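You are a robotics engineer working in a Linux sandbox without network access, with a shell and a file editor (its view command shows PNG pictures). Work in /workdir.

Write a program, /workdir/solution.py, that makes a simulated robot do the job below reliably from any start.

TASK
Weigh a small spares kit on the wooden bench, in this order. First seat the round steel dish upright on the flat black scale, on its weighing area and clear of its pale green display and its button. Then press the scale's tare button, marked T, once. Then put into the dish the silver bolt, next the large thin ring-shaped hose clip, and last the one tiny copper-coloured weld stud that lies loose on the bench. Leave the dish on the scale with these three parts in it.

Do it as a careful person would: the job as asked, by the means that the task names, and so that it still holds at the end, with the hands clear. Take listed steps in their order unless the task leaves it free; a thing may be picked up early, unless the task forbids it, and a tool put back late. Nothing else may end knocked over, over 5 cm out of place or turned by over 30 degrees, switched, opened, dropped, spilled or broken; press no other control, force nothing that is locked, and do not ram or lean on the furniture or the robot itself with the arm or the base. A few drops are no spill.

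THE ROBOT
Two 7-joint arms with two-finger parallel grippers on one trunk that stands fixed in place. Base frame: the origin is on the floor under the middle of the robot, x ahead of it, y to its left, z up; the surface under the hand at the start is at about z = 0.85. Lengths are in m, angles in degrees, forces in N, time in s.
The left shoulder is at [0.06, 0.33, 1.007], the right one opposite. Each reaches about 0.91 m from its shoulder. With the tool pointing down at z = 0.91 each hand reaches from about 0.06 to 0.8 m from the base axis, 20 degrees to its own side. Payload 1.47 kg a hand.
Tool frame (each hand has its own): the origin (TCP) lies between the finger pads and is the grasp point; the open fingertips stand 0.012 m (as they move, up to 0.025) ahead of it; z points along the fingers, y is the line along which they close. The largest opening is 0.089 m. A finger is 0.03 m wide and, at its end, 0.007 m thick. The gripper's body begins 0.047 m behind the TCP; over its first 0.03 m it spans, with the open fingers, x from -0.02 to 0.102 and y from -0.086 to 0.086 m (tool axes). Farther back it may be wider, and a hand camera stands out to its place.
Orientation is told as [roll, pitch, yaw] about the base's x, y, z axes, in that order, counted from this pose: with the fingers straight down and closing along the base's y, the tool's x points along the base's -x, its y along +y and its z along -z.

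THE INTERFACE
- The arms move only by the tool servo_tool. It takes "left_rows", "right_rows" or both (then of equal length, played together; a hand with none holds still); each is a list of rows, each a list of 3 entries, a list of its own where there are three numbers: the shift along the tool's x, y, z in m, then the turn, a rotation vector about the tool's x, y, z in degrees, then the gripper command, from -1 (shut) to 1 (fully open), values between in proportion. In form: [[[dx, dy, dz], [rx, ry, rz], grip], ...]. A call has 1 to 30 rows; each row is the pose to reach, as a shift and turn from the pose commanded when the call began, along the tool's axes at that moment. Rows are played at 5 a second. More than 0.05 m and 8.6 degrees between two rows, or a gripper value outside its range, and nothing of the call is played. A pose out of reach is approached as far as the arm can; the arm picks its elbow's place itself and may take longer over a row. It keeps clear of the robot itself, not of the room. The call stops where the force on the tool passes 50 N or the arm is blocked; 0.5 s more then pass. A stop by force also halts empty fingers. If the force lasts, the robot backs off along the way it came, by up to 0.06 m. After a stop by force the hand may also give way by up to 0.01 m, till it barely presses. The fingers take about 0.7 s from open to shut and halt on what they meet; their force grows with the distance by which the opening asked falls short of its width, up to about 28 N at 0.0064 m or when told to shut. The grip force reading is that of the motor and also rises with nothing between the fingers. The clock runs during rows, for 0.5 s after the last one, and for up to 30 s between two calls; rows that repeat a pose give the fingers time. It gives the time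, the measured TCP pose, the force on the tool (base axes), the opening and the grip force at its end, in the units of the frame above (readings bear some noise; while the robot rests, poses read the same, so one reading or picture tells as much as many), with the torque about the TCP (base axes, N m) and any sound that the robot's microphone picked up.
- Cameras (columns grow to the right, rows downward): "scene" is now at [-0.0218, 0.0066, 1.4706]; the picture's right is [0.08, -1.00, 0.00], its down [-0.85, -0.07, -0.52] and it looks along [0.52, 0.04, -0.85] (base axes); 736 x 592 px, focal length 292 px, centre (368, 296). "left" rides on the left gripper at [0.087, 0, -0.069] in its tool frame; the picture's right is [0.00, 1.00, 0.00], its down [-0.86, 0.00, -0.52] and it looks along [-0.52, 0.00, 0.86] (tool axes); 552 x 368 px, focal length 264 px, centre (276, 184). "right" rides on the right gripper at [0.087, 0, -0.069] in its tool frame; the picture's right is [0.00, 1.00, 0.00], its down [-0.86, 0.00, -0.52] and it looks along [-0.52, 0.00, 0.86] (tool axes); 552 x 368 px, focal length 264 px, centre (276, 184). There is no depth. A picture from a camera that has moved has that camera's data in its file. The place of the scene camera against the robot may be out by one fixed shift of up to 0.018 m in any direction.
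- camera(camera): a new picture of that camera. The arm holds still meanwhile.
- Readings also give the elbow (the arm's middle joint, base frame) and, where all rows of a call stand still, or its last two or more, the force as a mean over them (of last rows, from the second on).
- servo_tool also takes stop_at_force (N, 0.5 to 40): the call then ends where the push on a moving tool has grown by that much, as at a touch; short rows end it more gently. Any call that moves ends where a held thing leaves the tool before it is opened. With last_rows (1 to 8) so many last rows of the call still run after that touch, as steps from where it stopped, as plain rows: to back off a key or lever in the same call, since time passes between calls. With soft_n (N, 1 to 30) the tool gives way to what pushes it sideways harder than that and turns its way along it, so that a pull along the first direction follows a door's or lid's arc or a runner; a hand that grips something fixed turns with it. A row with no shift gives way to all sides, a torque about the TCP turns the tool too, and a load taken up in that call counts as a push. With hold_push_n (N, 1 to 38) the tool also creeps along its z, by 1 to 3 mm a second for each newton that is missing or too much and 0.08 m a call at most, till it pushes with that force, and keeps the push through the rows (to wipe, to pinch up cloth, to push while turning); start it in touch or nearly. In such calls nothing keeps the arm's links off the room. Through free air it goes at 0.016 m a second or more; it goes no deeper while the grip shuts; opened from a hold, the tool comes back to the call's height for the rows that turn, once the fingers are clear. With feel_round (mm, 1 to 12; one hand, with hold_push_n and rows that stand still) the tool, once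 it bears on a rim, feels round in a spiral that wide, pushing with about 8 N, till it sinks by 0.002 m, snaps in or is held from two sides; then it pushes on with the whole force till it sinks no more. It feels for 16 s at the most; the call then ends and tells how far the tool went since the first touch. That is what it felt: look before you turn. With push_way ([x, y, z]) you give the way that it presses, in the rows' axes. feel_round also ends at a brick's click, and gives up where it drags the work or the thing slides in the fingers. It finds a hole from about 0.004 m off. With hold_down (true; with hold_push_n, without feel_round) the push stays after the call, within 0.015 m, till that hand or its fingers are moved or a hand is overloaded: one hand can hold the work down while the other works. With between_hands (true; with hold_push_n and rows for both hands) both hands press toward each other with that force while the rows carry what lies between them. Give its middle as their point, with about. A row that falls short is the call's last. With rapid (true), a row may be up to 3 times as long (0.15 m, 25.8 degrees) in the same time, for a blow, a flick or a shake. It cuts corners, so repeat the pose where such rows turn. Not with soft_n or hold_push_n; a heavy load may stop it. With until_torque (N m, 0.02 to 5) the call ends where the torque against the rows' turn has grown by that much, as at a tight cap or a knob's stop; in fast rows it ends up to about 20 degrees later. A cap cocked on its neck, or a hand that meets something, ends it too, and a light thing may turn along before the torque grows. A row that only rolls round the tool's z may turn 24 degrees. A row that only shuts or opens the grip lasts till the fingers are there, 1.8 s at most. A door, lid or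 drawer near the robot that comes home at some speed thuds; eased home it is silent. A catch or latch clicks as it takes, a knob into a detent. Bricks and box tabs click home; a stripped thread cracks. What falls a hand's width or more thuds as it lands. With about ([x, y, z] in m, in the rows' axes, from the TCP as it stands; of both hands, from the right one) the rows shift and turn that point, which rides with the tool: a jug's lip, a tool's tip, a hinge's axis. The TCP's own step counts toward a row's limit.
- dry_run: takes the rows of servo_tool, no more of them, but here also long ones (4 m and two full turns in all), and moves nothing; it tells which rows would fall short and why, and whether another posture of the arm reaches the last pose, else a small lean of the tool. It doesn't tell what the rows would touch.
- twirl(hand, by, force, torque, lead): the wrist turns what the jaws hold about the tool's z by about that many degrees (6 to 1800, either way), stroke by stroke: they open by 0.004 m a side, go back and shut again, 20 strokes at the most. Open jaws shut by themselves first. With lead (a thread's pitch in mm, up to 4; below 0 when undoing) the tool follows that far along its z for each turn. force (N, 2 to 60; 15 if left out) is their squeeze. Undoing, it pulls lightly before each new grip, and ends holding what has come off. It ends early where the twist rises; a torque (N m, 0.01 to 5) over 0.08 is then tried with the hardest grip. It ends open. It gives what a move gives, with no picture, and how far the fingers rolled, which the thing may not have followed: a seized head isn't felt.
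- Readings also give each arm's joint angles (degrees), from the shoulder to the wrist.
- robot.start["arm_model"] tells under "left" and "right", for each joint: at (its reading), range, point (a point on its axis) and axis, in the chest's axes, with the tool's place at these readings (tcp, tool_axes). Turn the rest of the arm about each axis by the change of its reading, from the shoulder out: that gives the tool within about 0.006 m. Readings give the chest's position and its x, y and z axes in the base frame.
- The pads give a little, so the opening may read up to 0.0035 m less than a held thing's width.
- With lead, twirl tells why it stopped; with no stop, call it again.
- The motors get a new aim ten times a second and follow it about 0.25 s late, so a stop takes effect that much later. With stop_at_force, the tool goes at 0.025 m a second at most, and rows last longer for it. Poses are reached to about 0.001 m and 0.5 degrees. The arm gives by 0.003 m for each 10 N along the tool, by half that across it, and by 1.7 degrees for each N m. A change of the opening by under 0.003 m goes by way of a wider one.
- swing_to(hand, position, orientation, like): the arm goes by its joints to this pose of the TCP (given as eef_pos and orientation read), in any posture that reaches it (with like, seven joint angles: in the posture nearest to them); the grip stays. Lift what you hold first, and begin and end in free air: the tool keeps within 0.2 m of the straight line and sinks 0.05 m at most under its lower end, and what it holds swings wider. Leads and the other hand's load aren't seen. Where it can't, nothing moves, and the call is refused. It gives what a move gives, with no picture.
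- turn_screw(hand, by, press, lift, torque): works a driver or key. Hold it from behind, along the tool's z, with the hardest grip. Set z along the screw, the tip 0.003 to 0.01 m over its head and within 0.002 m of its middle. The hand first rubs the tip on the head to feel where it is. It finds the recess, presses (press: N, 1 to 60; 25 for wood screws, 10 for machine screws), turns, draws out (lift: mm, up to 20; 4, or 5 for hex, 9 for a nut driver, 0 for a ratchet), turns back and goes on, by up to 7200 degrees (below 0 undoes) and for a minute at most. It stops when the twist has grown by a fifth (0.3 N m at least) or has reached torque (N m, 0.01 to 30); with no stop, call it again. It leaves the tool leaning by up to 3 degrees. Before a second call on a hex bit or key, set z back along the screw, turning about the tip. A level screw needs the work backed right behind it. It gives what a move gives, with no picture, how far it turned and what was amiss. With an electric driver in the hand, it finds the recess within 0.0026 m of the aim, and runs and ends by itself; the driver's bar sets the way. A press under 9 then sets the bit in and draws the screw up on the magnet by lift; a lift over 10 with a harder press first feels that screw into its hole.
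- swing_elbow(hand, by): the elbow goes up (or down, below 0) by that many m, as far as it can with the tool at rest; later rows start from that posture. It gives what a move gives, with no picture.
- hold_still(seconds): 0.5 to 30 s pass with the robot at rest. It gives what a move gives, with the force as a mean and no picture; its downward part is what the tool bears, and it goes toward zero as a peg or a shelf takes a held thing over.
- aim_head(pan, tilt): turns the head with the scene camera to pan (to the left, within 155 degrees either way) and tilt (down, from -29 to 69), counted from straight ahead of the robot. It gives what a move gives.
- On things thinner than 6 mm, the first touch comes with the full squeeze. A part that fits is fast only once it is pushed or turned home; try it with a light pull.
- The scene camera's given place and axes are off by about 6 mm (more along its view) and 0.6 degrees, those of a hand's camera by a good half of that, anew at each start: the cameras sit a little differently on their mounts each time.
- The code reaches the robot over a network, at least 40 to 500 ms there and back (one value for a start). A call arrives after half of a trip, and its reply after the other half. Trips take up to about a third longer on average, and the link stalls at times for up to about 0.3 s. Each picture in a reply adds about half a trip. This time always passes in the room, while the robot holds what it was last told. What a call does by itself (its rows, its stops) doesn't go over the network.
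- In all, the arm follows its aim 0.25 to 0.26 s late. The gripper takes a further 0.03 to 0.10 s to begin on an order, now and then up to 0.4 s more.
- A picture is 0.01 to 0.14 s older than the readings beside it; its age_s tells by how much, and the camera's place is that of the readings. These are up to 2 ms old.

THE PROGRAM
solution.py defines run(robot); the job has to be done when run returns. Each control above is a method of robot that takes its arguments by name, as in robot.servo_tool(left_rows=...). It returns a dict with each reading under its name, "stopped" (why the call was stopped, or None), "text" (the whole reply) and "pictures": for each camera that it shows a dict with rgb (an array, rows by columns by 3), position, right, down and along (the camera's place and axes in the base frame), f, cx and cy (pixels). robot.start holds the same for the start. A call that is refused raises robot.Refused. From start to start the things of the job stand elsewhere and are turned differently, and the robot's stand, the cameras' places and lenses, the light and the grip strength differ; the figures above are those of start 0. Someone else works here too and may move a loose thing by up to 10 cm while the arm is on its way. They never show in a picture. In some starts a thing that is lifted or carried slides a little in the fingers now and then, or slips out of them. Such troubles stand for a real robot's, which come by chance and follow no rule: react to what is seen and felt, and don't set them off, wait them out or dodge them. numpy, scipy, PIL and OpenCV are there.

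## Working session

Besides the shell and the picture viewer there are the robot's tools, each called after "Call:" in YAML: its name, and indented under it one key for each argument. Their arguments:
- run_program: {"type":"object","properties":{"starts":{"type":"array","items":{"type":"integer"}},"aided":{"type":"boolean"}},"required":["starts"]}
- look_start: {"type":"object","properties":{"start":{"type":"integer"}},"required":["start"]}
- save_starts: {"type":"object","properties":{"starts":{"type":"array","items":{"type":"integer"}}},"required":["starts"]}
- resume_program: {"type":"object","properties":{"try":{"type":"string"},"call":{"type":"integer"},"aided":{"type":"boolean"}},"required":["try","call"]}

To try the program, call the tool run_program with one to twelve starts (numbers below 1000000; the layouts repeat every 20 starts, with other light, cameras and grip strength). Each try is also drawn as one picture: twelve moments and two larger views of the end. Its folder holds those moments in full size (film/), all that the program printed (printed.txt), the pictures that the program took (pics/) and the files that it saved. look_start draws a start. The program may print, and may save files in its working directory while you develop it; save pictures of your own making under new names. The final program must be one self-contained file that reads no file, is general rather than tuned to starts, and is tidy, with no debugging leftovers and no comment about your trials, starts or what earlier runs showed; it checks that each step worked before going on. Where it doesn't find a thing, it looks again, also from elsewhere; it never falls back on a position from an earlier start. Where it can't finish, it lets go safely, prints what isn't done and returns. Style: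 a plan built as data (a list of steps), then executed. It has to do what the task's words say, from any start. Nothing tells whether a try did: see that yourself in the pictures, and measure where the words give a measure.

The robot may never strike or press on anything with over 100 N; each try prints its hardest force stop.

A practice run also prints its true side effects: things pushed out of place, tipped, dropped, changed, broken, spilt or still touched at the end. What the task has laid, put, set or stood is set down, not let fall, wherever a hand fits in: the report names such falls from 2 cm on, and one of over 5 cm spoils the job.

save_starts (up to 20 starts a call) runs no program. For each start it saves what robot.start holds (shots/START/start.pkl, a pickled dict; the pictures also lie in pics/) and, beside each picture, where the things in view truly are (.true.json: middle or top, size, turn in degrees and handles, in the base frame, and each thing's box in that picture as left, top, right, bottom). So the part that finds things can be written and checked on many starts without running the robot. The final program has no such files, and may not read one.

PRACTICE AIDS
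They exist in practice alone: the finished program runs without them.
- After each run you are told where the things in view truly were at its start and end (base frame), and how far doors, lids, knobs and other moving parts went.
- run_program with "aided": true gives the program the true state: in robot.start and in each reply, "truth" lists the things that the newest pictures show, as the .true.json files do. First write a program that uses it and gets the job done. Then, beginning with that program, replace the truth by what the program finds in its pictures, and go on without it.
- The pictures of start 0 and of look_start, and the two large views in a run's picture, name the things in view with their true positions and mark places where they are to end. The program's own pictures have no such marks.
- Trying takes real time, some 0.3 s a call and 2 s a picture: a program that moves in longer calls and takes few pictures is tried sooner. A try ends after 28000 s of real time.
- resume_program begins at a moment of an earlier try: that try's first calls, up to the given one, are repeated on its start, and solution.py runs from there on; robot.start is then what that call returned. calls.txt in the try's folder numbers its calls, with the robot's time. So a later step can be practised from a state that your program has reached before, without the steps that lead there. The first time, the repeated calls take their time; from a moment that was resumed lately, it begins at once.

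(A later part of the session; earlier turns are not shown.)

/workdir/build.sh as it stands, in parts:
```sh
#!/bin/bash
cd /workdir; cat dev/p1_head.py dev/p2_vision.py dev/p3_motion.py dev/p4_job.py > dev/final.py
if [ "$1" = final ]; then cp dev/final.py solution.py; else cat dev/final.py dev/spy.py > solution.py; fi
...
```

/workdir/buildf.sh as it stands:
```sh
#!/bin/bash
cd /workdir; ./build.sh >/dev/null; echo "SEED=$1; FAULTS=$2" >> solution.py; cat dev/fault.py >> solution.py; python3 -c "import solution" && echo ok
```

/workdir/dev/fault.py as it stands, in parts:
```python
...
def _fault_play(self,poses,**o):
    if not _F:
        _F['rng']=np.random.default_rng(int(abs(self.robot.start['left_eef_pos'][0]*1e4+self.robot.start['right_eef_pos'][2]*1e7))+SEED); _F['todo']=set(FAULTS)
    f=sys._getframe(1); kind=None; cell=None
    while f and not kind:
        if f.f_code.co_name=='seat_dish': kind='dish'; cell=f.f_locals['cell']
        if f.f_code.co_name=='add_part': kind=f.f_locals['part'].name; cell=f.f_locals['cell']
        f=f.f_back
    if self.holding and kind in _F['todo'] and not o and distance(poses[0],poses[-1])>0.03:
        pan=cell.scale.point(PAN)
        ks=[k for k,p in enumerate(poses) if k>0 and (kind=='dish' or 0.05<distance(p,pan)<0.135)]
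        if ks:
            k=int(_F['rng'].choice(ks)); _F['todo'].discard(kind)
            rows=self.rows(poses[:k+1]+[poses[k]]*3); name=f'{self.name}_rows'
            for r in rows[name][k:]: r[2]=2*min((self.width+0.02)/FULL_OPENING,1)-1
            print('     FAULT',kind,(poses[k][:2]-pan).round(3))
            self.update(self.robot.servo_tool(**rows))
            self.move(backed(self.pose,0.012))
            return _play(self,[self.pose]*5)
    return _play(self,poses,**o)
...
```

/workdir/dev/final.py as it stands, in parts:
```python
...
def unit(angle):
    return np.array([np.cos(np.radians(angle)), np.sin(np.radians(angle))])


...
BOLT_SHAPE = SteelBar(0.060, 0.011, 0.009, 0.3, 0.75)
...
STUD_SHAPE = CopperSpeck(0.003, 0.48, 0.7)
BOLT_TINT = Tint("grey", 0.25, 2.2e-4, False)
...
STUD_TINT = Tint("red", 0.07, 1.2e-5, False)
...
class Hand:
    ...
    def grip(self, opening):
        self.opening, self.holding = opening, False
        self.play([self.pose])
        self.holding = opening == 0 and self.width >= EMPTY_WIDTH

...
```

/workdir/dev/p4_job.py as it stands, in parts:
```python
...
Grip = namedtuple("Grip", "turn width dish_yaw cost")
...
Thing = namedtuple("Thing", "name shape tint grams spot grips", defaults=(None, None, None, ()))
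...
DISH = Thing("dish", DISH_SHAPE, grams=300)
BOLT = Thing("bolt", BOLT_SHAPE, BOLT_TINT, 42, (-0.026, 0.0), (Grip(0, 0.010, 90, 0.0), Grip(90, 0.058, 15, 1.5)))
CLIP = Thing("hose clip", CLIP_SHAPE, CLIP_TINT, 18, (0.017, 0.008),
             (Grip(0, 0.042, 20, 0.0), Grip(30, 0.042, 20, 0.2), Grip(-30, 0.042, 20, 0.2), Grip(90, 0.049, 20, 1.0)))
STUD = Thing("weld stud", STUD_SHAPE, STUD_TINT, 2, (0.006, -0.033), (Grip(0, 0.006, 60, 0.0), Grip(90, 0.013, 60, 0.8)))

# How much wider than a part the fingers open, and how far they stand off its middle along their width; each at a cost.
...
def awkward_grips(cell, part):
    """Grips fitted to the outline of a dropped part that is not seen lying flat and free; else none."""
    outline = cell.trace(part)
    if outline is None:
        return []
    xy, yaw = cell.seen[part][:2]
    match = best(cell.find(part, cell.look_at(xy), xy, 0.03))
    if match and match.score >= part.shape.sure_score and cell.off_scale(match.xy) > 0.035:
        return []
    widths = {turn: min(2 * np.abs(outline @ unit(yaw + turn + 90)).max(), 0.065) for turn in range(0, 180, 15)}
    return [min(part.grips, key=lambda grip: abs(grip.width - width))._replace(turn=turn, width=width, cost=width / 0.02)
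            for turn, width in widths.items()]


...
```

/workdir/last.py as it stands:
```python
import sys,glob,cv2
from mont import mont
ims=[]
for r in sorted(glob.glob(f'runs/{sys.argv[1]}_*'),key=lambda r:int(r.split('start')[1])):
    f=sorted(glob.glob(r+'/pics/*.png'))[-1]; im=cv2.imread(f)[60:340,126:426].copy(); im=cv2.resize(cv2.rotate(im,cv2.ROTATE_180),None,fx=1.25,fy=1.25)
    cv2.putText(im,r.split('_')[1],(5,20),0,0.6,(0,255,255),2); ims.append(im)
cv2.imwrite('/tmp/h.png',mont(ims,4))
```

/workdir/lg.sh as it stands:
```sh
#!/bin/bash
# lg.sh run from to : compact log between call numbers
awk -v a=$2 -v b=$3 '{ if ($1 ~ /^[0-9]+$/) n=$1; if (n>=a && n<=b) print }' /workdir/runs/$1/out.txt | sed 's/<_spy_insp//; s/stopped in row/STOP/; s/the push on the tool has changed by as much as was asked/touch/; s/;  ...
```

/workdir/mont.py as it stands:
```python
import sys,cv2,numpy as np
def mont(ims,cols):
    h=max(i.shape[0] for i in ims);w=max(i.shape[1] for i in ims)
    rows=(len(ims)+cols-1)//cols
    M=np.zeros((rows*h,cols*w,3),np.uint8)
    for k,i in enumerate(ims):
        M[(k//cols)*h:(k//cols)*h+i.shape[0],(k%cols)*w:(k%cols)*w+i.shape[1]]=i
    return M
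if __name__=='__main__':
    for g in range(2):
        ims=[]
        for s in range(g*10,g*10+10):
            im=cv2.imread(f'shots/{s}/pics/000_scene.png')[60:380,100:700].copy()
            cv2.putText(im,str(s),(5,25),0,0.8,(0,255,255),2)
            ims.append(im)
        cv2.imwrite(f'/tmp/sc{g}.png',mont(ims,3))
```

Call:
run_program:
  starts: [0,2,6,8,10,11,15,16,18,19]
  aided: true

```text
start 0: the program ran to its end; ended at 383 s after 205 calls; force stops 0; side effects: none; picture: runs/019_start0/film.png
truly, at the start (base frame, m): steel parts dish middle [0.507, 0.18, 0.871], turned -90.0 degrees; parts scale pan top [0.545, -0.04, 0.868], turned -90.0 degrees; parts scale tare button middle [0.441, -0.095, 0.869], slid to -0.0 (shut 0.0, open 0.002); bolt middle [0.356, 0.231, 0.859], turned 45.0 degrees; parts dish top [0.507, 0.18, 0.864], turned -90.0 degrees; hose clip middle [0.358, -0.177, 0.856], turned 170.0 degrees; weld stud middle [0.425, -0.189, 0.853], turned -128.0 degrees; cross screwdriver middle [0.597, -0.24, 0.865], turned 2.0 degrees; parts scale middle [0.527, -0.04, 0.859], turned -90.0 degrees; spanner middle [0.597, -0.19, 0.854], turned 0.0 degrees; sample jug middle [0.557, 0.36, 0.922], turned -70.0 degrees; nut middle [0.667, 0.13, 0.854], turned -80.0 degrees; spare feed rail middle [0.727, -0.42, 0.861], turned -90.0 degrees; washer middle [0.697, 0.18, 0.851], turned -90.0 degrees
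truly, at the end (base frame, m): steel parts dish middle [0.547, -0.039, 0.889], turned -92.0 degrees; parts scale pan top [0.545, -0.04, 0.868], turned -90.0 degrees; parts scale tare button middle [0.441, -0.095, 0.869], slid to -0.0 (shut 0.0, open 0.002); bolt middle [0.517, -0.039, 0.891], turned 89.0 degrees; parts dish top [0.547, -0.039, 0.882], turned -92.0 degrees; hose clip middle [0.568, -0.028, 0.888], turned -125.0 degrees; sample jug middle [0.557, 0.36, 0.922], turned -70.0 degrees; marker pen middle [0.585, -0.54, 0.859], turned -87.0 degrees; cross screwdriver middle [0.597, -0.24, 0.865], turned 2.0 degrees; spare feed rail middle [0.727, -0.42, 0.861], turned -90.0 degrees; spanner middle [0.598, -0.185, 0.854], turned -2.0 degrees
truly, parts that move: parts scale tare button slides from 0 (shut) to 2 (open) mm: -0 at the start, -0 to -0 on the way, -0 at the end; degreaser spray trigger turns from 0 (shut) to 20 (open) degrees: -0 at the start, -0 to -0 on the way, -0 at the end
the bolt into the dish:it slipped out of the fingers | ose clip into the dish:it slipped out of the fingers | ose clip into the dish:it slipped out of the fingers | eld stud into the dish:it slipped out of the fingers ['leave the dish on the scale; the scale reads 62 g'] 47

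start 2: the program ran to its end; ended at 488 s after 233 calls; force stops 0; side effects: none; picture: runs/019_start2/film.png
truly, at the start (base frame, m): steel parts dish middle [0.68, 0.243, 0.871], turned -90.0 degrees; parts scale pan top [0.718, 0.023, 0.868], turned -90.0 degrees; parts scale tare button middle [0.614, -0.032, 0.869], slid to -0.0 (shut 0.0, open 0.002); bolt middle [0.426, 0.32, 0.859], turned 117.0 degrees; parts dish top [0.68, 0.243, 0.864], turned -90.0 degrees; hose clip middle [0.412, 0.145, 0.856], turned -49.0 degrees; sample jug middle [0.73, 0.423, 0.922], turned -70.0 degrees; parts scale middle [0.7, 0.023, 0.859], turned -90.0 degrees
truly, at the end (base frame, m): steel parts dish middle [0.718, 0.024, 0.889], turned -90.0 degrees; parts scale pan top [0.718, 0.023, 0.868], turned -90.0 degrees; parts scale tare button middle [0.614, -0.032, 0.869], slid to -0.0 (shut 0.0, open 0.002); bolt middle [0.686, 0.025, 0.89], turned 94.0 degrees; parts dish top [0.718, 0.024, 0.882], turned -90.0 degrees; hose clip middle [0.734, 0.036, 0.886], turned -36.0 degrees; weld stud middle [0.736, -0.009, 0.885], turned 96.0 degrees; marker pen middle [0.635, -0.54, 0.859], turned -87.0 degrees; sample jug middle [0.73, 0.423, 0.922], turned -70.0 degrees
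truly, parts that move: parts scale tare button slides from 0 (shut) to 2 (open) mm: -0 at the start, -0 to -0 on the way, -0 at the end
the bolt into the dish:it slipped out of the fingers | ose clip into the dish:the hose clip is not where it was seen | ose clip into the dish:it slipped out of the fingers | eld stud into the dish:it slipped out of the fingers ['leave the dish on the scale; the scale reads 62 g'] 60

start 6: the program ran to its end; ended at 555 s after 250 calls; force stops 0; side effects: none; picture: runs/019_start6/film.png
truly, at the start (base frame, m): steel parts dish middle [0.539, 0.24, 0.871], turned -11.0 degrees; parts scale pan top [0.718, -0.092, 0.868], turned -90.0 degrees; parts scale tare button middle [0.614, -0.147, 0.869], slid to -0.0 (shut 0.0, open 0.002); bolt middle [0.494, -0.085, 0.859], turned -21.0 degrees; parts dish top [0.539, 0.24, 0.864], turned -11.0 degrees; hose clip middle [0.584, 0.045, 0.856], turned 85.0 degrees; weld stud middle [0.579, -0.336, 0.853], turned 15.0 degrees; parts scale middle [0.7, -0.092, 0.859], turned -90.0 degrees; cross screwdriver middle [0.77, -0.292, 0.865], turned 2.0 degrees; spanner middle [0.77, -0.242, 0.854], turned 0.0 degrees
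truly, at the end (base frame, m): steel parts dish middle [0.714, -0.095, 0.889], turned -10.0 degrees; parts scale pan top [0.718, -0.092, 0.868], turned -90.0 degrees; bolt middle [0.68, -0.095, 0.888], turned -103.0 degrees; parts dish top [0.714, -0.095, 0.882], turned -10.0 degrees; hose clip middle [0.717, -0.079, 0.888], turned -5.0 degrees; marker pen middle [0.635, -0.64, 0.859], turned -87.0 degrees; sample jug middle [0.73, 0.308, 0.922], turned -70.0 degrees
truly, parts that move: parts scale tare button slides from 0 (shut) to 2 (open) mm: -0 at the start, -0 to -0 on the way, -0 at the end; degreaser spray trigger turns from 0 (shut) to 20 (open) degrees: -0 at the start, -0 to -0 on the way, -0 at the end
the bolt into the dish:it slipped out of the fingers | the bolt into the dish:a finger came down on something | ose clip into the dish:it slipped out of the fingers | ose clip into the dish:a finger came down on something | ose clip into the dish:a finger came down on something | eld stud into the dish:it slipped out of the fingers ['leave the dish on the scale; the scale reads 62 g'] 55

start 8: the program ran to its end; ended at 398 s after 204 calls; force stops 0; side effects: none; picture: runs/019_start8/film.png
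truly, at the start (base frame, m): steel parts dish middle [0.587, 0.13, 0.871], turned -90.0 degrees; parts scale pan top [0.625, -0.09, 0.868], turned -90.0 degrees; parts scale tare button middle [0.521, -0.145, 0.869], slid to -0.0 (shut 0.0, open 0.002); bolt middle [0.463, 0.191, 0.859], turned 112.0 degrees; parts dish top [0.587, 0.13, 0.864], turned -90.0 degrees; hose clip middle [0.386, 0.119, 0.856], turned 35.0 degrees; weld stud middle [0.462, 0.054, 0.853], turned -126.0 degrees; sample jug middle [0.637, 0.31, 0.922], turned -70.0 degrees; parts scale middle [0.607, -0.09, 0.859], turned -90.0 degrees; nut middle [0.747, 0.08, 0.854], turned -80.0 degrees
truly, at the end (base frame, m): steel parts dish middle [0.626, -0.089, 0.889], turned -93.0 degrees; parts scale pan top [0.625, -0.09, 0.868], turned -90.0 degrees; parts scale tare button middle [0.521, -0.145, 0.869], slid to -0.0 (shut 0.0, open 0.002); bolt middle [0.601, -0.09, 0.891], turned 88.0 degrees; parts dish top [0.626, -0.089, 0.882], turned -93.0 degrees; hose clip middle [0.653, -0.077, 0.886], turned -103.0 degrees; weld stud middle [0.641, -0.13, 0.885], turned 178.0 degrees; sample jug middle [0.637, 0.31, 0.922], turned -70.0 degrees; marker pen middle [0.585, -0.59, 0.859], turned -87.0 degrees; cross screwdriver middle [0.677, -0.29, 0.865], turned 2.0 degrees; spanner middle [0.677, -0.24, 0.854], turned 0.0 degrees
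truly, parts that move: parts scale tare button slides from 0 (shut) to 2 (open) mm: -0 at the start, -0 to -0 on the way, -0 at the end; degreaser spray trigger turns from 0 (shut) to 20 (open) degrees: -0 at the start, -0 to -0 on the way, -0 at the end
the bolt into the dish:it slipped out of the fingers | ose clip into the dish:the hose clip is not where it was seen | ose clip into the dish:it slipped out of the fingers | eld stud into the dish:it slipped out of the fingers ['leave the dish on the scale; the scale reads 62 g'] 50

start 10: the program ran to its end; ended at 556 s after 238 calls; force stops 0; side effects: none; picture: runs/019_start10/film.png
truly, at the start (base frame, m): steel parts dish middle [0.567, 0.094, 0.871], turned -96.0 degrees; parts scale pan top [0.547, -0.09, 0.868], turned -90.0 degrees; parts scale tare button middle [0.443, -0.145, 0.869], slid to -0.0 (shut 0.0, open 0.002); bolt middle [0.426, 0.234, 0.859], turned -1.0 degrees; parts dish top [0.567, 0.094, 0.864], turned -96.0 degrees; hose clip middle [0.33, -0.174, 0.856], turned -169.0 degrees; weld stud middle [0.384, 0.027, 0.853], turned -99.0 degrees; sample jug middle [0.559, 0.31, 0.922], turned -70.0 degrees; parts scale middle [0.529, -0.09, 0.859], turned -90.0 degrees; washer middle [0.699, 0.13, 0.851], turned -90.0 degrees; cross screwdriver middle [0.599, -0.29, 0.865], turned 2.0 degrees; spanner middle [0.599, -0.24, 0.854], turned 0.0 degrees
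truly, at the end (base frame, m): steel parts dish middle [0.546, -0.09, 0.889], turned -97.0 degrees; parts scale pan top [0.547, -0.09, 0.868], turned -90.0 degrees; parts scale tare button middle [0.443, -0.145, 0.869], slid to -0.0 (shut 0.0, open 0.002); bolt middle [0.519, -0.088, 0.887], turned 89.0 degrees; parts dish top [0.546, -0.09, 0.882], turned -97.0 degrees; hose clip middle [0.55, -0.077, 0.886], turned -129.0 degrees; weld stud middle [0.55, -0.121, 0.885], turned 59.0 degrees; sample jug middle [0.559, 0.31, 0.922], turned -70.0 degrees; marker pen middle [0.585, -0.59, 0.859], turned -87.0 degrees; cross screwdriver middle [0.599, -0.29, 0.865], turned 2.0 degrees; spanner middle [0.599, -0.24, 0.854], turned 0.0 degrees; spare feed rail middle [0.729, -0.47, 0.861], turned -90.0 degrees; parts scale middle [0.529, -0.09, 0.859], turned -90.0 degrees
truly, parts that move: parts scale tare button slides from 0 (shut) to 2 (open) mm: -0 at the start, -0 to -0 on the way, -0 at the end
the bolt into the dish:the bolt is not where it was seen | the bolt into the dish:it slipped out of the fingers | the bolt into the dish:it slipped out of the fingers | ose clip into the dish:it slipped out of the fingers | eld stud into the dish:it slipped out of the fingers ['leave the dish on the scale; the scale reads 62 g'] 54

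start 11: the program ran to its end; ended at 349 s after 183 calls; force stops 0; side effects: none; picture: runs/019_start11/film.png
truly, at the start (base frame, m): steel parts dish middle [0.56, 0.193, 0.871], turned 9.0 degrees; parts scale pan top [0.618, -0.001, 0.868], turned -90.0 degrees; parts scale tare button middle [0.514, -0.056, 0.869], slid to -0.0 (shut 0.0, open 0.002); bolt middle [0.31, 0.329, 0.859], turned -89.0 degrees; parts dish top [0.56, 0.193, 0.864], turned 9.0 degrees; hose clip middle [0.336, -0.037, 0.856], turned 5.0 degrees; weld stud middle [0.442, -0.142, 0.853], turned -169.0 degrees; parts scale middle [0.6, -0.001, 0.859], turned -90.0 degrees; cross screwdriver middle [0.67, -0.201, 0.865], turned 2.0 degrees; spanner middle [0.67, -0.151, 0.854], turned 0.0 degrees; sample jug middle [0.63, 0.399, 0.922], turned -70.0 degrees
truly, at the end (base frame, m): steel parts dish middle [0.619, -0.002, 0.889], turned 8.0 degrees; parts scale pan top [0.618, -0.001, 0.868], turned -90.0 degrees; parts scale tare button middle [0.514, -0.056, 0.869], slid to -0.0 (shut 0.0, open 0.002); bolt middle [0.592, -0.002, 0.891], turned -91.0 degrees; parts dish top [0.619, -0.002, 0.882], turned 8.0 degrees; hose clip middle [0.637, 0.009, 0.888], turned 161.0 degrees; sample jug middle [0.63, 0.399, 0.922], turned -70.0 degrees; marker pen middle [0.535, -0.59, 0.859], turned -87.0 degrees; cross screwdriver middle [0.67, -0.201, 0.865], turned 2.0 degrees
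truly, parts that move: parts scale tare button slides from 0 (shut) to 2 (open) mm: -0 at the start, -0 to -0 on the way, -0 at the end
the bolt into the dish:it slipped out of the fingers | ose clip into the dish:it slipped out of the fingers | eld stud into the dish:it slipped out of the fingers ['leave the dish on the scale; the scale reads 62 g'] 39

start 15: the program ran to its end; ended at 401 s after 192 calls; force stops 0; side effects: none; picture: runs/019_start15/film.png
truly, at the start (base frame, m): steel parts dish middle [0.632, 0.057, 0.871], turned -166.0 degrees; parts scale pan top [0.668, -0.137, 0.868], turned -90.0 degrees; parts scale tare button middle [0.564, -0.192, 0.869], slid to -0.0 (shut 0.0, open 0.002); bolt middle [0.329, 0.168, 0.859], turned 166.0 degrees; parts dish top [0.632, 0.057, 0.864], turned -166.0 degrees; hose clip middle [0.352, -0.147, 0.856], turned 151.0 degrees; weld stud middle [0.388, -0.359, 0.853], turned -44.0 degrees; parts scale middle [0.65, -0.137, 0.859], turned -90.0 degrees; sample jug middle [0.68, 0.263, 0.922], turned -70.0 degrees; cross screwdriver middle [0.72, -0.337, 0.865], turned 2.0 degrees; spanner middle [0.72, -0.287, 0.854], turned 0.0 degrees
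truly, at the end (base frame, m): steel parts dish middle [0.668, -0.137, 0.889], turned -165.0 degrees; parts scale pan top [0.668, -0.137, 0.868], turned -90.0 degrees; bolt middle [0.643, -0.137, 0.888], turned 88.0 degrees; parts dish top [0.668, -0.137, 0.882], turned -165.0 degrees; hose clip middle [0.681, -0.127, 0.886], turned 105.0 degrees; marker pen middle [0.585, -0.59, 0.859], turned -87.0 degrees; sample jug middle [0.68, 0.263, 0.922], turned -70.0 degrees; cross screwdriver middle [0.72, -0.337, 0.865], turned 2.0 degrees; spanner middle [0.723, -0.287, 0.854], turned 0.0 degrees
truly, parts that move: parts scale tare button slides from 0 (shut) to 2 (open) mm: -0 at the start, -0 to -0 on the way, -0 at the end; degreaser spray trigger turns from 0 (shut) to 20 (open) degrees: -0 at the start, -0 to -0 on the way, -0 at the end
the bolt into the dish:it slipped out of the fingers | ose clip into the dish:it slipped out of the fingers | eld stud into the dish:it slipped out of the fingers ['leave the dish on the scale; the scale reads 62 g'] 47

start 16: the program ran to its end; ended at 407 s after 218 calls; force stops 0; side effects: none; picture: runs/019_start16/film.png
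truly, at the start (base frame, m): steel parts dish middle [0.6, 0.13, 0.871], turned -90.0 degrees; parts scale pan top [0.638, -0.09, 0.868], turned -90.0 degrees; parts scale tare button middle [0.534, -0.145, 0.869], slid to -0.0 (shut 0.0, open 0.002); bolt middle [0.432, 0.071, 0.859], turned -91.0 degrees; parts dish top [0.6, 0.13, 0.864], turned -90.0 degrees; hose clip middle [0.367, 0.04, 0.856], turned -53.0 degrees; weld stud middle [0.323, -0.341, 0.853], turned -101.0 degrees; parts scale middle [0.62, -0.09, 0.859], turned -90.0 degrees; sample jug middle [0.65, 0.31, 0.922], turned -70.0 degrees; cross screwdriver middle [0.69, -0.29, 0.865], turned 2.0 degrees; spanner middle [0.69, -0.24, 0.854], turned 0.0 degrees
truly, at the end (base frame, m): steel parts dish middle [0.639, -0.09, 0.889], turned -91.0 degrees; parts scale pan top [0.638, -0.09, 0.868], turned -90.0 degrees; bolt middle [0.609, -0.098, 0.889], turned -94.0 degrees; parts dish top [0.639, -0.09, 0.882], turned -91.0 degrees; hose clip middle [0.663, -0.084, 0.888], turned 69.0 degrees; marker pen middle [0.585, -0.59, 0.859], turned -87.0 degrees; sample jug middle [0.65, 0.31, 0.922], turned -70.0 degrees; cross screwdriver middle [0.69, -0.29, 0.865], turned 2.0 degrees; spanner middle [0.69, -0.24, 0.854], turned 0.0 degrees
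truly, parts that move: parts scale tare button slides from 0 (shut) to 2 (open) mm: -0 at the start, -0 to -0 on the way, -0 at the end
the bolt into the dish:it slipped out of the fingers | the bolt into the dish:it slipped out of the fingers | ose clip into the dish:it slipped out of the fingers | ose clip into the dish:it slipped out of the fingers | eld stud into the dish:it slipped out of the fingers ['leave the dish on the scale; the scale reads 62 g'] 54

start 18: the program ran to its end; ended at 340 s after 179 calls; force stops 0; side effects: none; picture: runs/019_start18/film.png
truly, at the start (base frame, m): steel parts dish middle [0.369, 0.171, 0.871], turned -107.0 degrees; parts scale pan top [0.602, -0.09, 0.868], turned -90.0 degrees; parts scale tare button middle [0.498, -0.145, 0.869], slid to -0.0 (shut 0.0, open 0.002); bolt middle [0.387, 0.027, 0.859], turned 169.0 degrees; parts dish top [0.369, 0.171, 0.864], turned -107.0 degrees; hose clip middle [0.43, -0.076, 0.856], turned -1.0 degrees; weld stud middle [0.447, -0.158, 0.853], turned -136.0 degrees; parts scale middle [0.584, -0.09, 0.859], turned -90.0 degrees; sample jug middle [0.614, 0.31, 0.922], turned -70.0 degrees; cross screwdriver middle [0.654, -0.29, 0.865], turned 2.0 degrees; spanner middle [0.654, -0.24, 0.854], turned 0.0 degrees; nut middle [0.724, 0.08, 0.854], turned -80.0 degrees; washer middle [0.754, 0.13, 0.851], turned -90.0 degrees
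truly, at the end (base frame, m): steel parts dish middle [0.602, -0.09, 0.889], turned -107.0 degrees; parts scale pan top [0.602, -0.09, 0.868], turned -90.0 degrees; parts scale tare button middle [0.498, -0.145, 0.869], slid to -0.0 (shut 0.0, open 0.002); bolt middle [0.575, -0.091, 0.891], turned 89.0 degrees; parts dish top [0.602, -0.09, 0.882], turned -107.0 degrees; hose clip middle [0.611, -0.081, 0.886], turned 69.0 degrees; weld stud middle [0.613, -0.132, 0.885], turned 123.0 degrees; sample jug middle [0.614, 0.31, 0.922], turned -70.0 degrees; marker pen middle [0.585, -0.59, 0.859], turned -87.0 degrees; cross screwdriver middle [0.654, -0.29, 0.865], turned 2.0 degrees; spanner middle [0.654, -0.24, 0.854], turned 0.0 degrees
truly, parts that move: parts scale tare button slides from 0 (shut) to 2 (open) mm: -0 at the start, -0 to -0 on the way, -0 at the end
the bolt into the dish:it slipped out of the fingers | ose clip into the dish:it slipped out of the fingers | eld stud into the dish:it slipped out of the fingers ['leave the dish on the scale; the scale reads 62 g'] 44

start 19: the program ran to its end; ended at 493 s after 216 calls; force stops 0; side effects: none; picture: runs/019_start19/film.png
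truly, at the start (base frame, m): steel parts dish middle [0.61, 0.155, 0.871], turned -79.0 degrees; parts scale pan top [0.601, -0.04, 0.868], turned -90.0 degrees; parts scale tare button middle [0.497, -0.095, 0.869], slid to -0.0 (shut 0.0, open 0.002); bolt middle [0.405, 0.137, 0.859], turned 113.0 degrees; parts dish top [0.61, 0.155, 0.864], turned -79.0 degrees; hose clip middle [0.363, -0.127, 0.856], turned 102.0 degrees; weld stud middle [0.348, -0.178, 0.853], turned 43.0 degrees; parts scale middle [0.583, -0.04, 0.859], turned -90.0 degrees; cross screwdriver middle [0.653, -0.24, 0.865], turned 2.0 degrees; spanner middle [0.653, -0.19, 0.854], turned 0.0 degrees; sample jug middle [0.613, 0.36, 0.922], turned -70.0 degrees
truly, at the end (base frame, m): steel parts dish middle [0.603, -0.039, 0.889], turned -80.0 degrees; parts scale pan top [0.601, -0.04, 0.868], turned -90.0 degrees; parts scale tare button middle [0.497, -0.095, 0.869], slid to -0.0 (shut 0.0, open 0.002); bolt middle [0.569, -0.004, 0.91], turned -38.0 degrees; parts dish top [0.603, -0.039, 0.882], turned -80.0 degrees; hose clip middle [0.61, -0.027, 0.888], turned 75.0 degrees; sample jug middle [0.613, 0.36, 0.922], turned -70.0 degrees; marker pen middle [0.585, -0.54, 0.859], turned -87.0 degrees; cross screwdriver middle [0.653, -0.24, 0.865], turned 2.0 degrees; spanner middle [0.653, -0.19, 0.854], turned 0.0 degrees
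truly, parts that move: parts scale tare button slides from 0 (shut) to 2 (open) mm: -0 at the start, -0 to -0 on the way, -0 at the end
the bolt into the dish:the arm fell short of a pose | ose clip into the dish:it slipped out of the fingers | eld stud into the dish:it slipped out of the fingers ['leave the dish on the scale; the scale reads 62 g'] 53
```

```bash
cd /workdir && python3 last.py 019; grep -n "fell short\|FAULT" runs/019_start19/out.txt; grep -h "TRACE\|PLAN 12" runs/019_*/out.txt | cut -c1-150 | head -70
```

```text
109:     FAULT bolt [-0.033  0.049]
115:put the bolt into the dish: the arm fell short of a pose
163:     FAULT hose clip [-0.044 -0.12 ]
282:     FAULT weld stud [-0.034 -0.102]
     TRACE bolt (array([0.48 , 0.092]), array([0.039, 0.132]), 0.85, 608, array([0.022, 0.058]))
     TRACE hose clip (array([ 0.556, -0.172]), array([ 0.114, -0.133]), 0.85, 1013, array([0.061, 0.043]))
     TRACE hose clip (array([ 0.562, -0.174]), array([ 0.12 , -0.135]), 0.85, 1472, array([0.084, 0.054]))
     PLAN 12 right [  0.562  -0.174   0.85  -14.699   0.      0.   ] 0.049 0.061 cpu 1.4
     TRACE weld stud (array([ 0.514, -0.154]), array([ 0.072, -0.115]), 0.85, 68, array([0.012, 0.008]))
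     PLAN 12 right [  0.514  -0.154   0.85  -89.838   0.      0.   ] 0.012 0.036 cpu 1.2
     TRACE bolt (array([0.495, 0.062]), array([0.05 , 0.151]), 0.85, 613, array([0.027, 0.056]))
     TRACE bolt (array([0.489, 0.062]), array([0.045, 0.152]), 0.85, 573, array([0.025, 0.056]))
     TRACE hose clip (array([ 0.572, -0.189]), array([ 0.131, -0.1  ]), 0.85, 1243, array([0.058, 0.052]))
     PLAN 12 right [  0.572  -0.197   0.85  -90.022   0.      0.   ] 0.058 0.082 cpu 1.2
     TRACE weld stud (array([0.577, 0.091]), array([0.134, 0.181]), 0.85, 65, array([0.009, 0.01 ]))
     PLAN 12 left [ 0.577  0.091  0.85  44.978  0.     0.   ] 0.006 0.03 cpu 1.5
     TRACE bolt (array([0.575, 0.116]), array([0.062, 0.119]), 0.85, 696, array([0.027, 0.058]))
     PLAN 12 left [ 0.575  0.116  0.85  75.481  0.     0.   ] 0.019 0.043 cpu 1.2
     TRACE hose clip (array([ 0.545, -0.107]), array([ 0.032, -0.106]), 0.85, 1046, array([0.055, 0.042]))
     PLAN 12 right [  0.545  -0.107   0.85  -90.698   0.      0.   ] 0.055 0.079 cpu 0.9
     TRACE weld stud (array([ 0.554, -0.093]), array([ 0.041, -0.093]), 0.85, 19, array([0.006, 0.011]))
     PLAN 12 right [  0.554  -0.106   0.85  -90.699   0.      0.   ] 0.007 0.031 cpu 1.0
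     TRACE bolt (array([0.562, 0.042]), array([-0.001,  0.181]), 0.85, 563, array([0.026, 0.054]))
     TRACE hose clip (array([ 0.651, -0.258]), array([ 0.086, -0.12 ]), 0.85, 801, array([0.051, 0.057]))
     TRACE weld stud (array([ 0.688, -0.254]), array([ 0.124, -0.116]), 0.85, 71, array([0.012, 0.006]))
     PLAN 12 right [  0.688  -0.254   0.85  -90.257   0.      0.   ] 0.012 0.036 cpu 1.7
     TRACE bolt None
     TRACE bolt (array([0.615, 0.022]), array([0.082, 0.112]), 0.85, 838, array([0.036, 0.057]))
     PLAN 12 right [ 6.17000e-01  3.00000e-02  8.50000e-01 -1.05622e+02  0.00000e+00
     TRACE hose clip (array([0.551, 0.04 ]), array([0.019, 0.13 ]), 0.85, 1096, array([0.054, 0.044]))
     TRACE hose clip (array([0.536, 0.044]), array([0.003, 0.134]), 0.85, 807, array([0.043, 0.044]))
     TRACE weld stud (array([ 0.642, -0.211]), array([ 0.109, -0.121]), 0.85, 17, array([0.004, 0.007]))
     TRACE bolt (array([0.547, 0.029]), array([0.049, 0.12 ]), 0.85, 692, array([0.018, 0.059]))
     TRACE hose clip (array([ 0.522, -0.247]), array([ 0.022, -0.156]), 0.85, 1032, array([0.054, 0.044]))
     TRACE weld stud (array([ 0.628, -0.222]), array([ 0.13 , -0.131]), 0.85, 32, array([0.005, 0.006]))
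     PLAN 12 right [  0.628  -0.214   0.85  -90.189   0.      0.   ] 0.005 0.029 cpu 1.5
     TRACE bolt None
     TRACE hose clip (array([ 0.584, -0.139]), array([ 0.087, -0.1  ]), 0.85, 1238, array([0.047, 0.053]))
     PLAN 12 right [  0.584  -0.147   0.85  -90.278   0.      0.   ] 0.049 0.073 cpu 1.1
     TRACE weld stud (array([ 0.603, -0.127]), array([ 0.108, -0.084]), 0.85, 21, array([0.006, 0.005]))
     PLAN 12 right [  0.603  -0.14    0.85  -90.417   0.      0.   ] 0.007 0.031 cpu 1.3
     TRACE bolt (array([0.659, 0.147]), array([0.047, 0.124]), 0.85, 607, array([0.023, 0.056]))
     TRACE hose clip (array([0.705, 0.148]), array([0.092, 0.124]), 0.85, 853, array([0.049, 0.055]))
     TRACE weld stud (array([ 0.662, -0.096]), array([ 0.047, -0.118]), 0.85, 48, array([0.006, 0.011]))
     TRACE bolt (array([ 0.669, -0.225]), array([ 0.057, -0.132]), 0.85, 657, array([0.037, 0.054]))
     TRACE bolt (array([ 0.673, -0.227]), array([ 0.062, -0.135]), 0.85, 643, array([0.036, 0.053]))
     TRACE hose clip (array([0.748, 0.036]), array([0.136, 0.129]), 0.85, 1297, array([0.072, 0.024]))
     PLAN 12 right [ 7.48000e-01  3.60000e-02  8.50000e-01 -1.79889e+02  1.94180e+01
     TRACE hose clip (array([0.747, 0.036]), array([0.134, 0.13 ]), 0.85, 1248, array([0.073, 0.026]))
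     PLAN 12 right [  0.739   0.039   0.85  -15.303  17.577   9.542] 0.044 0.056 cpu 2.1
     TRACE hose clip (array([0.745, 0.036]), array([0.132, 0.129]), 0.85, 1228, array([0.08 , 0.027]))
     PLAN 12 right [ 7.45000e-01  3.60000e-02  8.50000e-01 -1.05018e+02  1.94030e+01
     TRACE weld stud (array([ 0.701, -0.185]), array([ 0.089, -0.092]), 0.85, 25, array([0.006, 0.007]))
     PLAN 12 right [  0.7    -0.198   0.85  -90.56    0.      0.   ] 0.009 0.033 cpu 1.5
     TRACE bolt (array([0.567, 0.051]), array([0.046, 0.143]), 0.85, 656, array([0.018, 0.058]))
     TRACE hose clip (array([0.576, 0.055]), array([0.055, 0.146]), 0.85, 827, array([0.048, 0.05 ]))
     TRACE weld stud (array([0.593, 0.005]), array([0.072, 0.094]), 0.85, 33, array([0.012, 0.009]))
     PLAN 12 right [ 5.9300e-01  1.8000e-02  8.5000e-01 -8.9898e+01  0.0000e+00  0.0000e+00] 0.013 0.037 cpu 1.3
```

View /tmp/h.png

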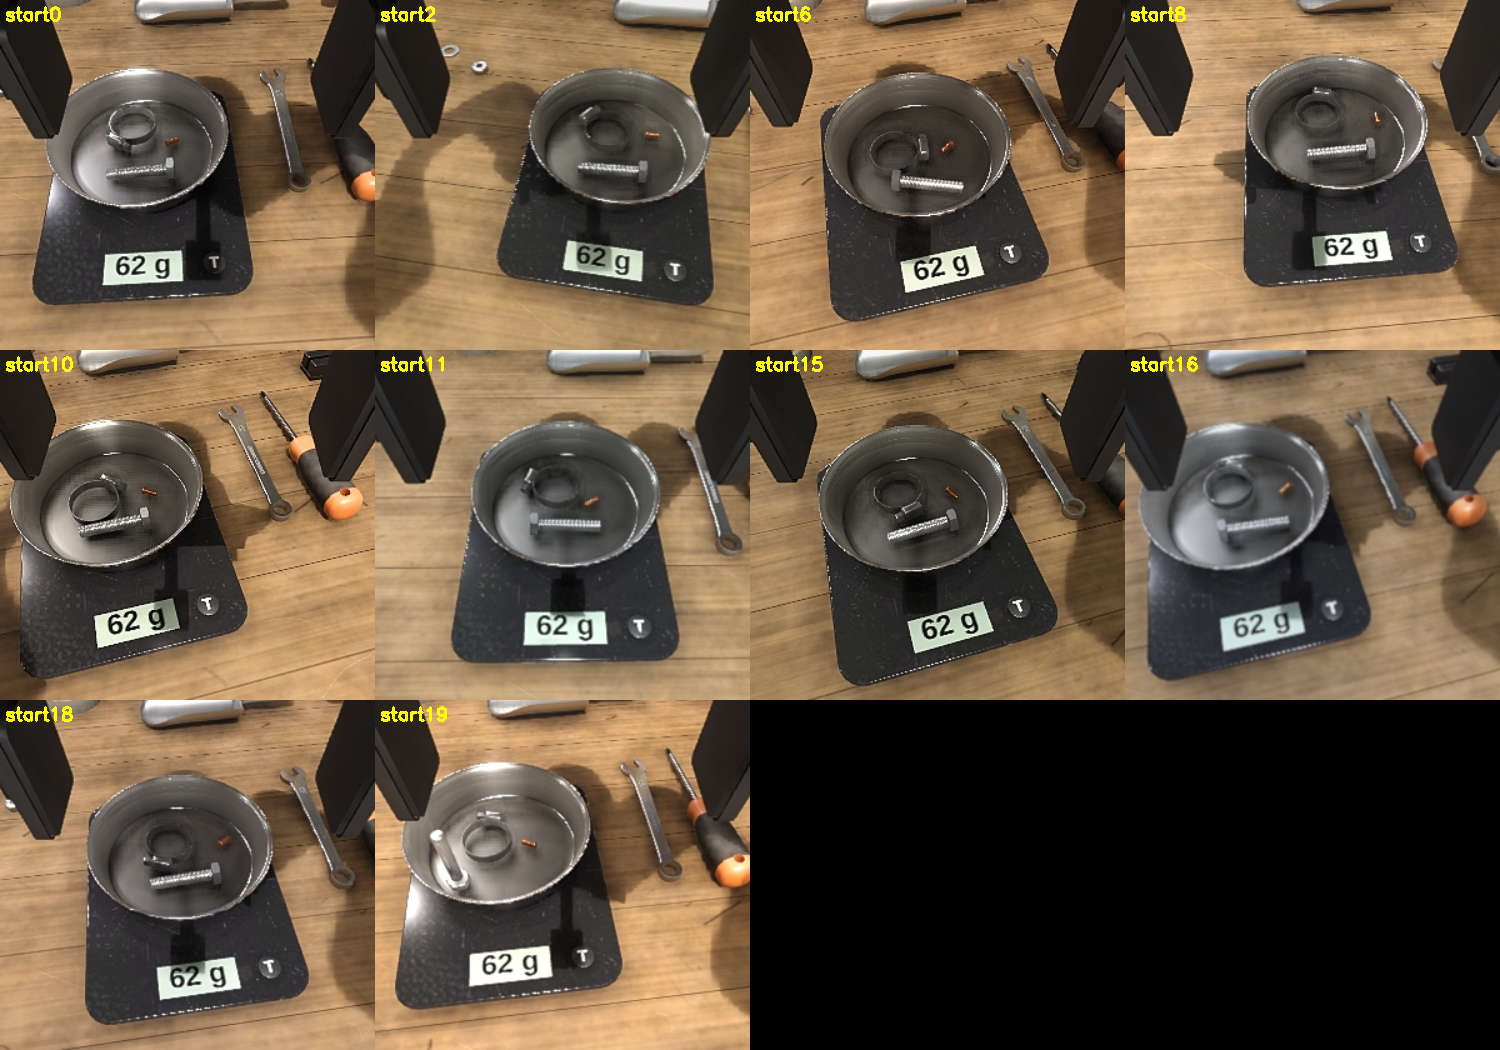

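```bash
cd /workdir && sed -i 's/0.05<distance(p,pan)<0.135/0.06<distance(p,pan)<0.098/' dev/fault.py && python3 - <<'E'
p='dev/p4_job.py'; s=open(p).read()
def rep(a,b):
    global s
    assert s.count(a)==1,a
    s=s.replace(a,b)
rep('''STUD = Thing("weld stud", STUD_SHAPE, STUD_TINT, 2, (0.006, -0.033), (Grip(0, 0.006, 60, 0.0), Grip(90, 0.013, 60, 0.8)))''',
'''STUD = Thing("weld stud", STUD_SHAPE, STUD_TINT, 2, (0.006, -0.033),
             (Grip(0, 0.006, 60, 0.0), Grip(90, 0.013, 60, 0.8)))''')
rep('''BOLT = Thing("bolt", BOLT_SHAPE, BOLT_TINT, 42, (-0.026, 0.0), (Grip''','''BOLT = Thing("bolt", BOLT_SHAPE, BOLT_TINT, 42, (-0.026, 0.0),
             (Grip''')
rep('''    widths = {turn: min(2 * np.abs(outline @ unit(yaw + turn + 90)).max(), 0.065) for turn in range(0, 180, 15)}
    return [min(part.grips, key=lambda grip: abs(grip.width - width))._replace(turn=turn, width=width, cost=width / 0.02)
            for turn, width in widths.items()]
''','''    grips = []
    for turn in range(0, 180, 15):
        width = min(2 * np.abs(outline @ unit(yaw + turn + 90)).max(), 0.065)
        most_alike = min(part.grips, key=lambda grip: abs(grip.width - width))
        grips.append(Grip(turn, width, most_alike.dish_yaw, width / 0.02))
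    return grips
''')
open(p,'w').write(s)
E
./buildf.sh 2 "['bolt','hose clip','weld stud']"; awk 'length>120' dev/final.py; ./lg.sh 019_start19 74 84 200
```

```text
ok
74 179.1 right _fault_play<move<pick_up:bolt [0.4054, 0.1399, 0.8756] [0, 0, -63] w 0.0338 gf 0.1 F [0.0, -0.6, -0.1] [42, 27, 14, 96, -8, 57, -59]
75 180.5 right _fault_play<grip<pick_up:bolt [0.4054, 0.14, 0.8757] [0, 0, -63] w 0.0093 gf 27.9 F [0.2, 0.6, 0.7] [42, 27, 14, 96, -8, 57, -59]
     truth 76 bolt [0.407, 0.138, 0.859] -> [0.406, 0.136, 0.897] 116.0 1
76 182.3 right _fault_play<move<add_part:bolt [0.4042, 0.138, 0.9145] [0, 0, -63] w 0.0093 gf 28.1 F [-0.7, 0.7, -1.3] [41, 24, 15, 94, -7, 62, -59]
     FAULT bolt [-0.033  0.049]
     truth 77 bolt [0.406, 0.136, 0.897] -> [0.568, -0.003, 0.911] 144.0 89
77 185.7 right _fault_play<move<add_part:bolt [0.566, 0.0066, 0.9467] [0, 0, -90] w 0.0293 gf 0.1 F [0.1, -0.3, 0.3] [28, 28, 7, 83, -3, 70, -54]
     truth 78 bolt [0.568, -0.003, 0.911] -> [0.569, -0.004, 0.916] -45.0 94
78 187.3 right _fault_play<move<_fault_play:bolt [0.5675, 0.0061, 0.9585] [0, 0, -90] w 0.0097 gf 27.6 F [-0.1, 0.3, -0.3] [28, 28, 7, 81, -3, 71, -54]
79 189.2 right _fault_play<move<add_part:bolt [0.5675, 0.0061, 0.9585] [0, 0, -90] w 0.0097 gf 27.9 F [-0.5, -0.6, -0.6] [28, 28, 7, 81, -3, 71, -54]
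put the bolt into the dish: the arm fell short of a pose
     truth 80 bolt [0.569, -0.004, 0.916] -> [0.569, -0.004, 0.91] -42.0 94
80 190.9 right _fault_play<feel<withdraw [0.5677, 0.0064, 0.9523] [0, 0, -90] w 0.0097 gf 28.0 F [0.2, -0.3, -0.4] [28, 28, 7, 82, -3, 70, -54] STOP 4 (right hand): the force on the tool changed by as
81 192.2 right _fault_play<grip<let_go [0.5676, 0.0064, 0.9523] [0, 0, -90] w 0.0197 gf 0.1 F [-1.0, -0.2, 0.1] [28, 28, 7, 82, -3, 70, -54]
82 193.8 right _fault_play<move<let_go [0.5679, 0.0066, 1.002] [0, 0, -90] w 0.0197 gf 0.0 F [-0.5, -0.5, -1.1] [28, 28, 7, 74, -3, 78, -54]
83 197.6 right _fault_play<move<travel [0.488, -0.0112, 1.0429] [0, 0, 0] w 0.0887 gf 0.0 F [-0.7, -0.1, -0.9] [18, 12, 21, 91, -4, 78, -141]
84 pic 19 right look_from<look_at<inspect_scale
     find scale 0.03 [([0.497, -0.04], 358, 0.84, 0.85)]
     SCALE [ 0.4977 -0.0408] -0.1 42 g offset 0.0065 0.76
```

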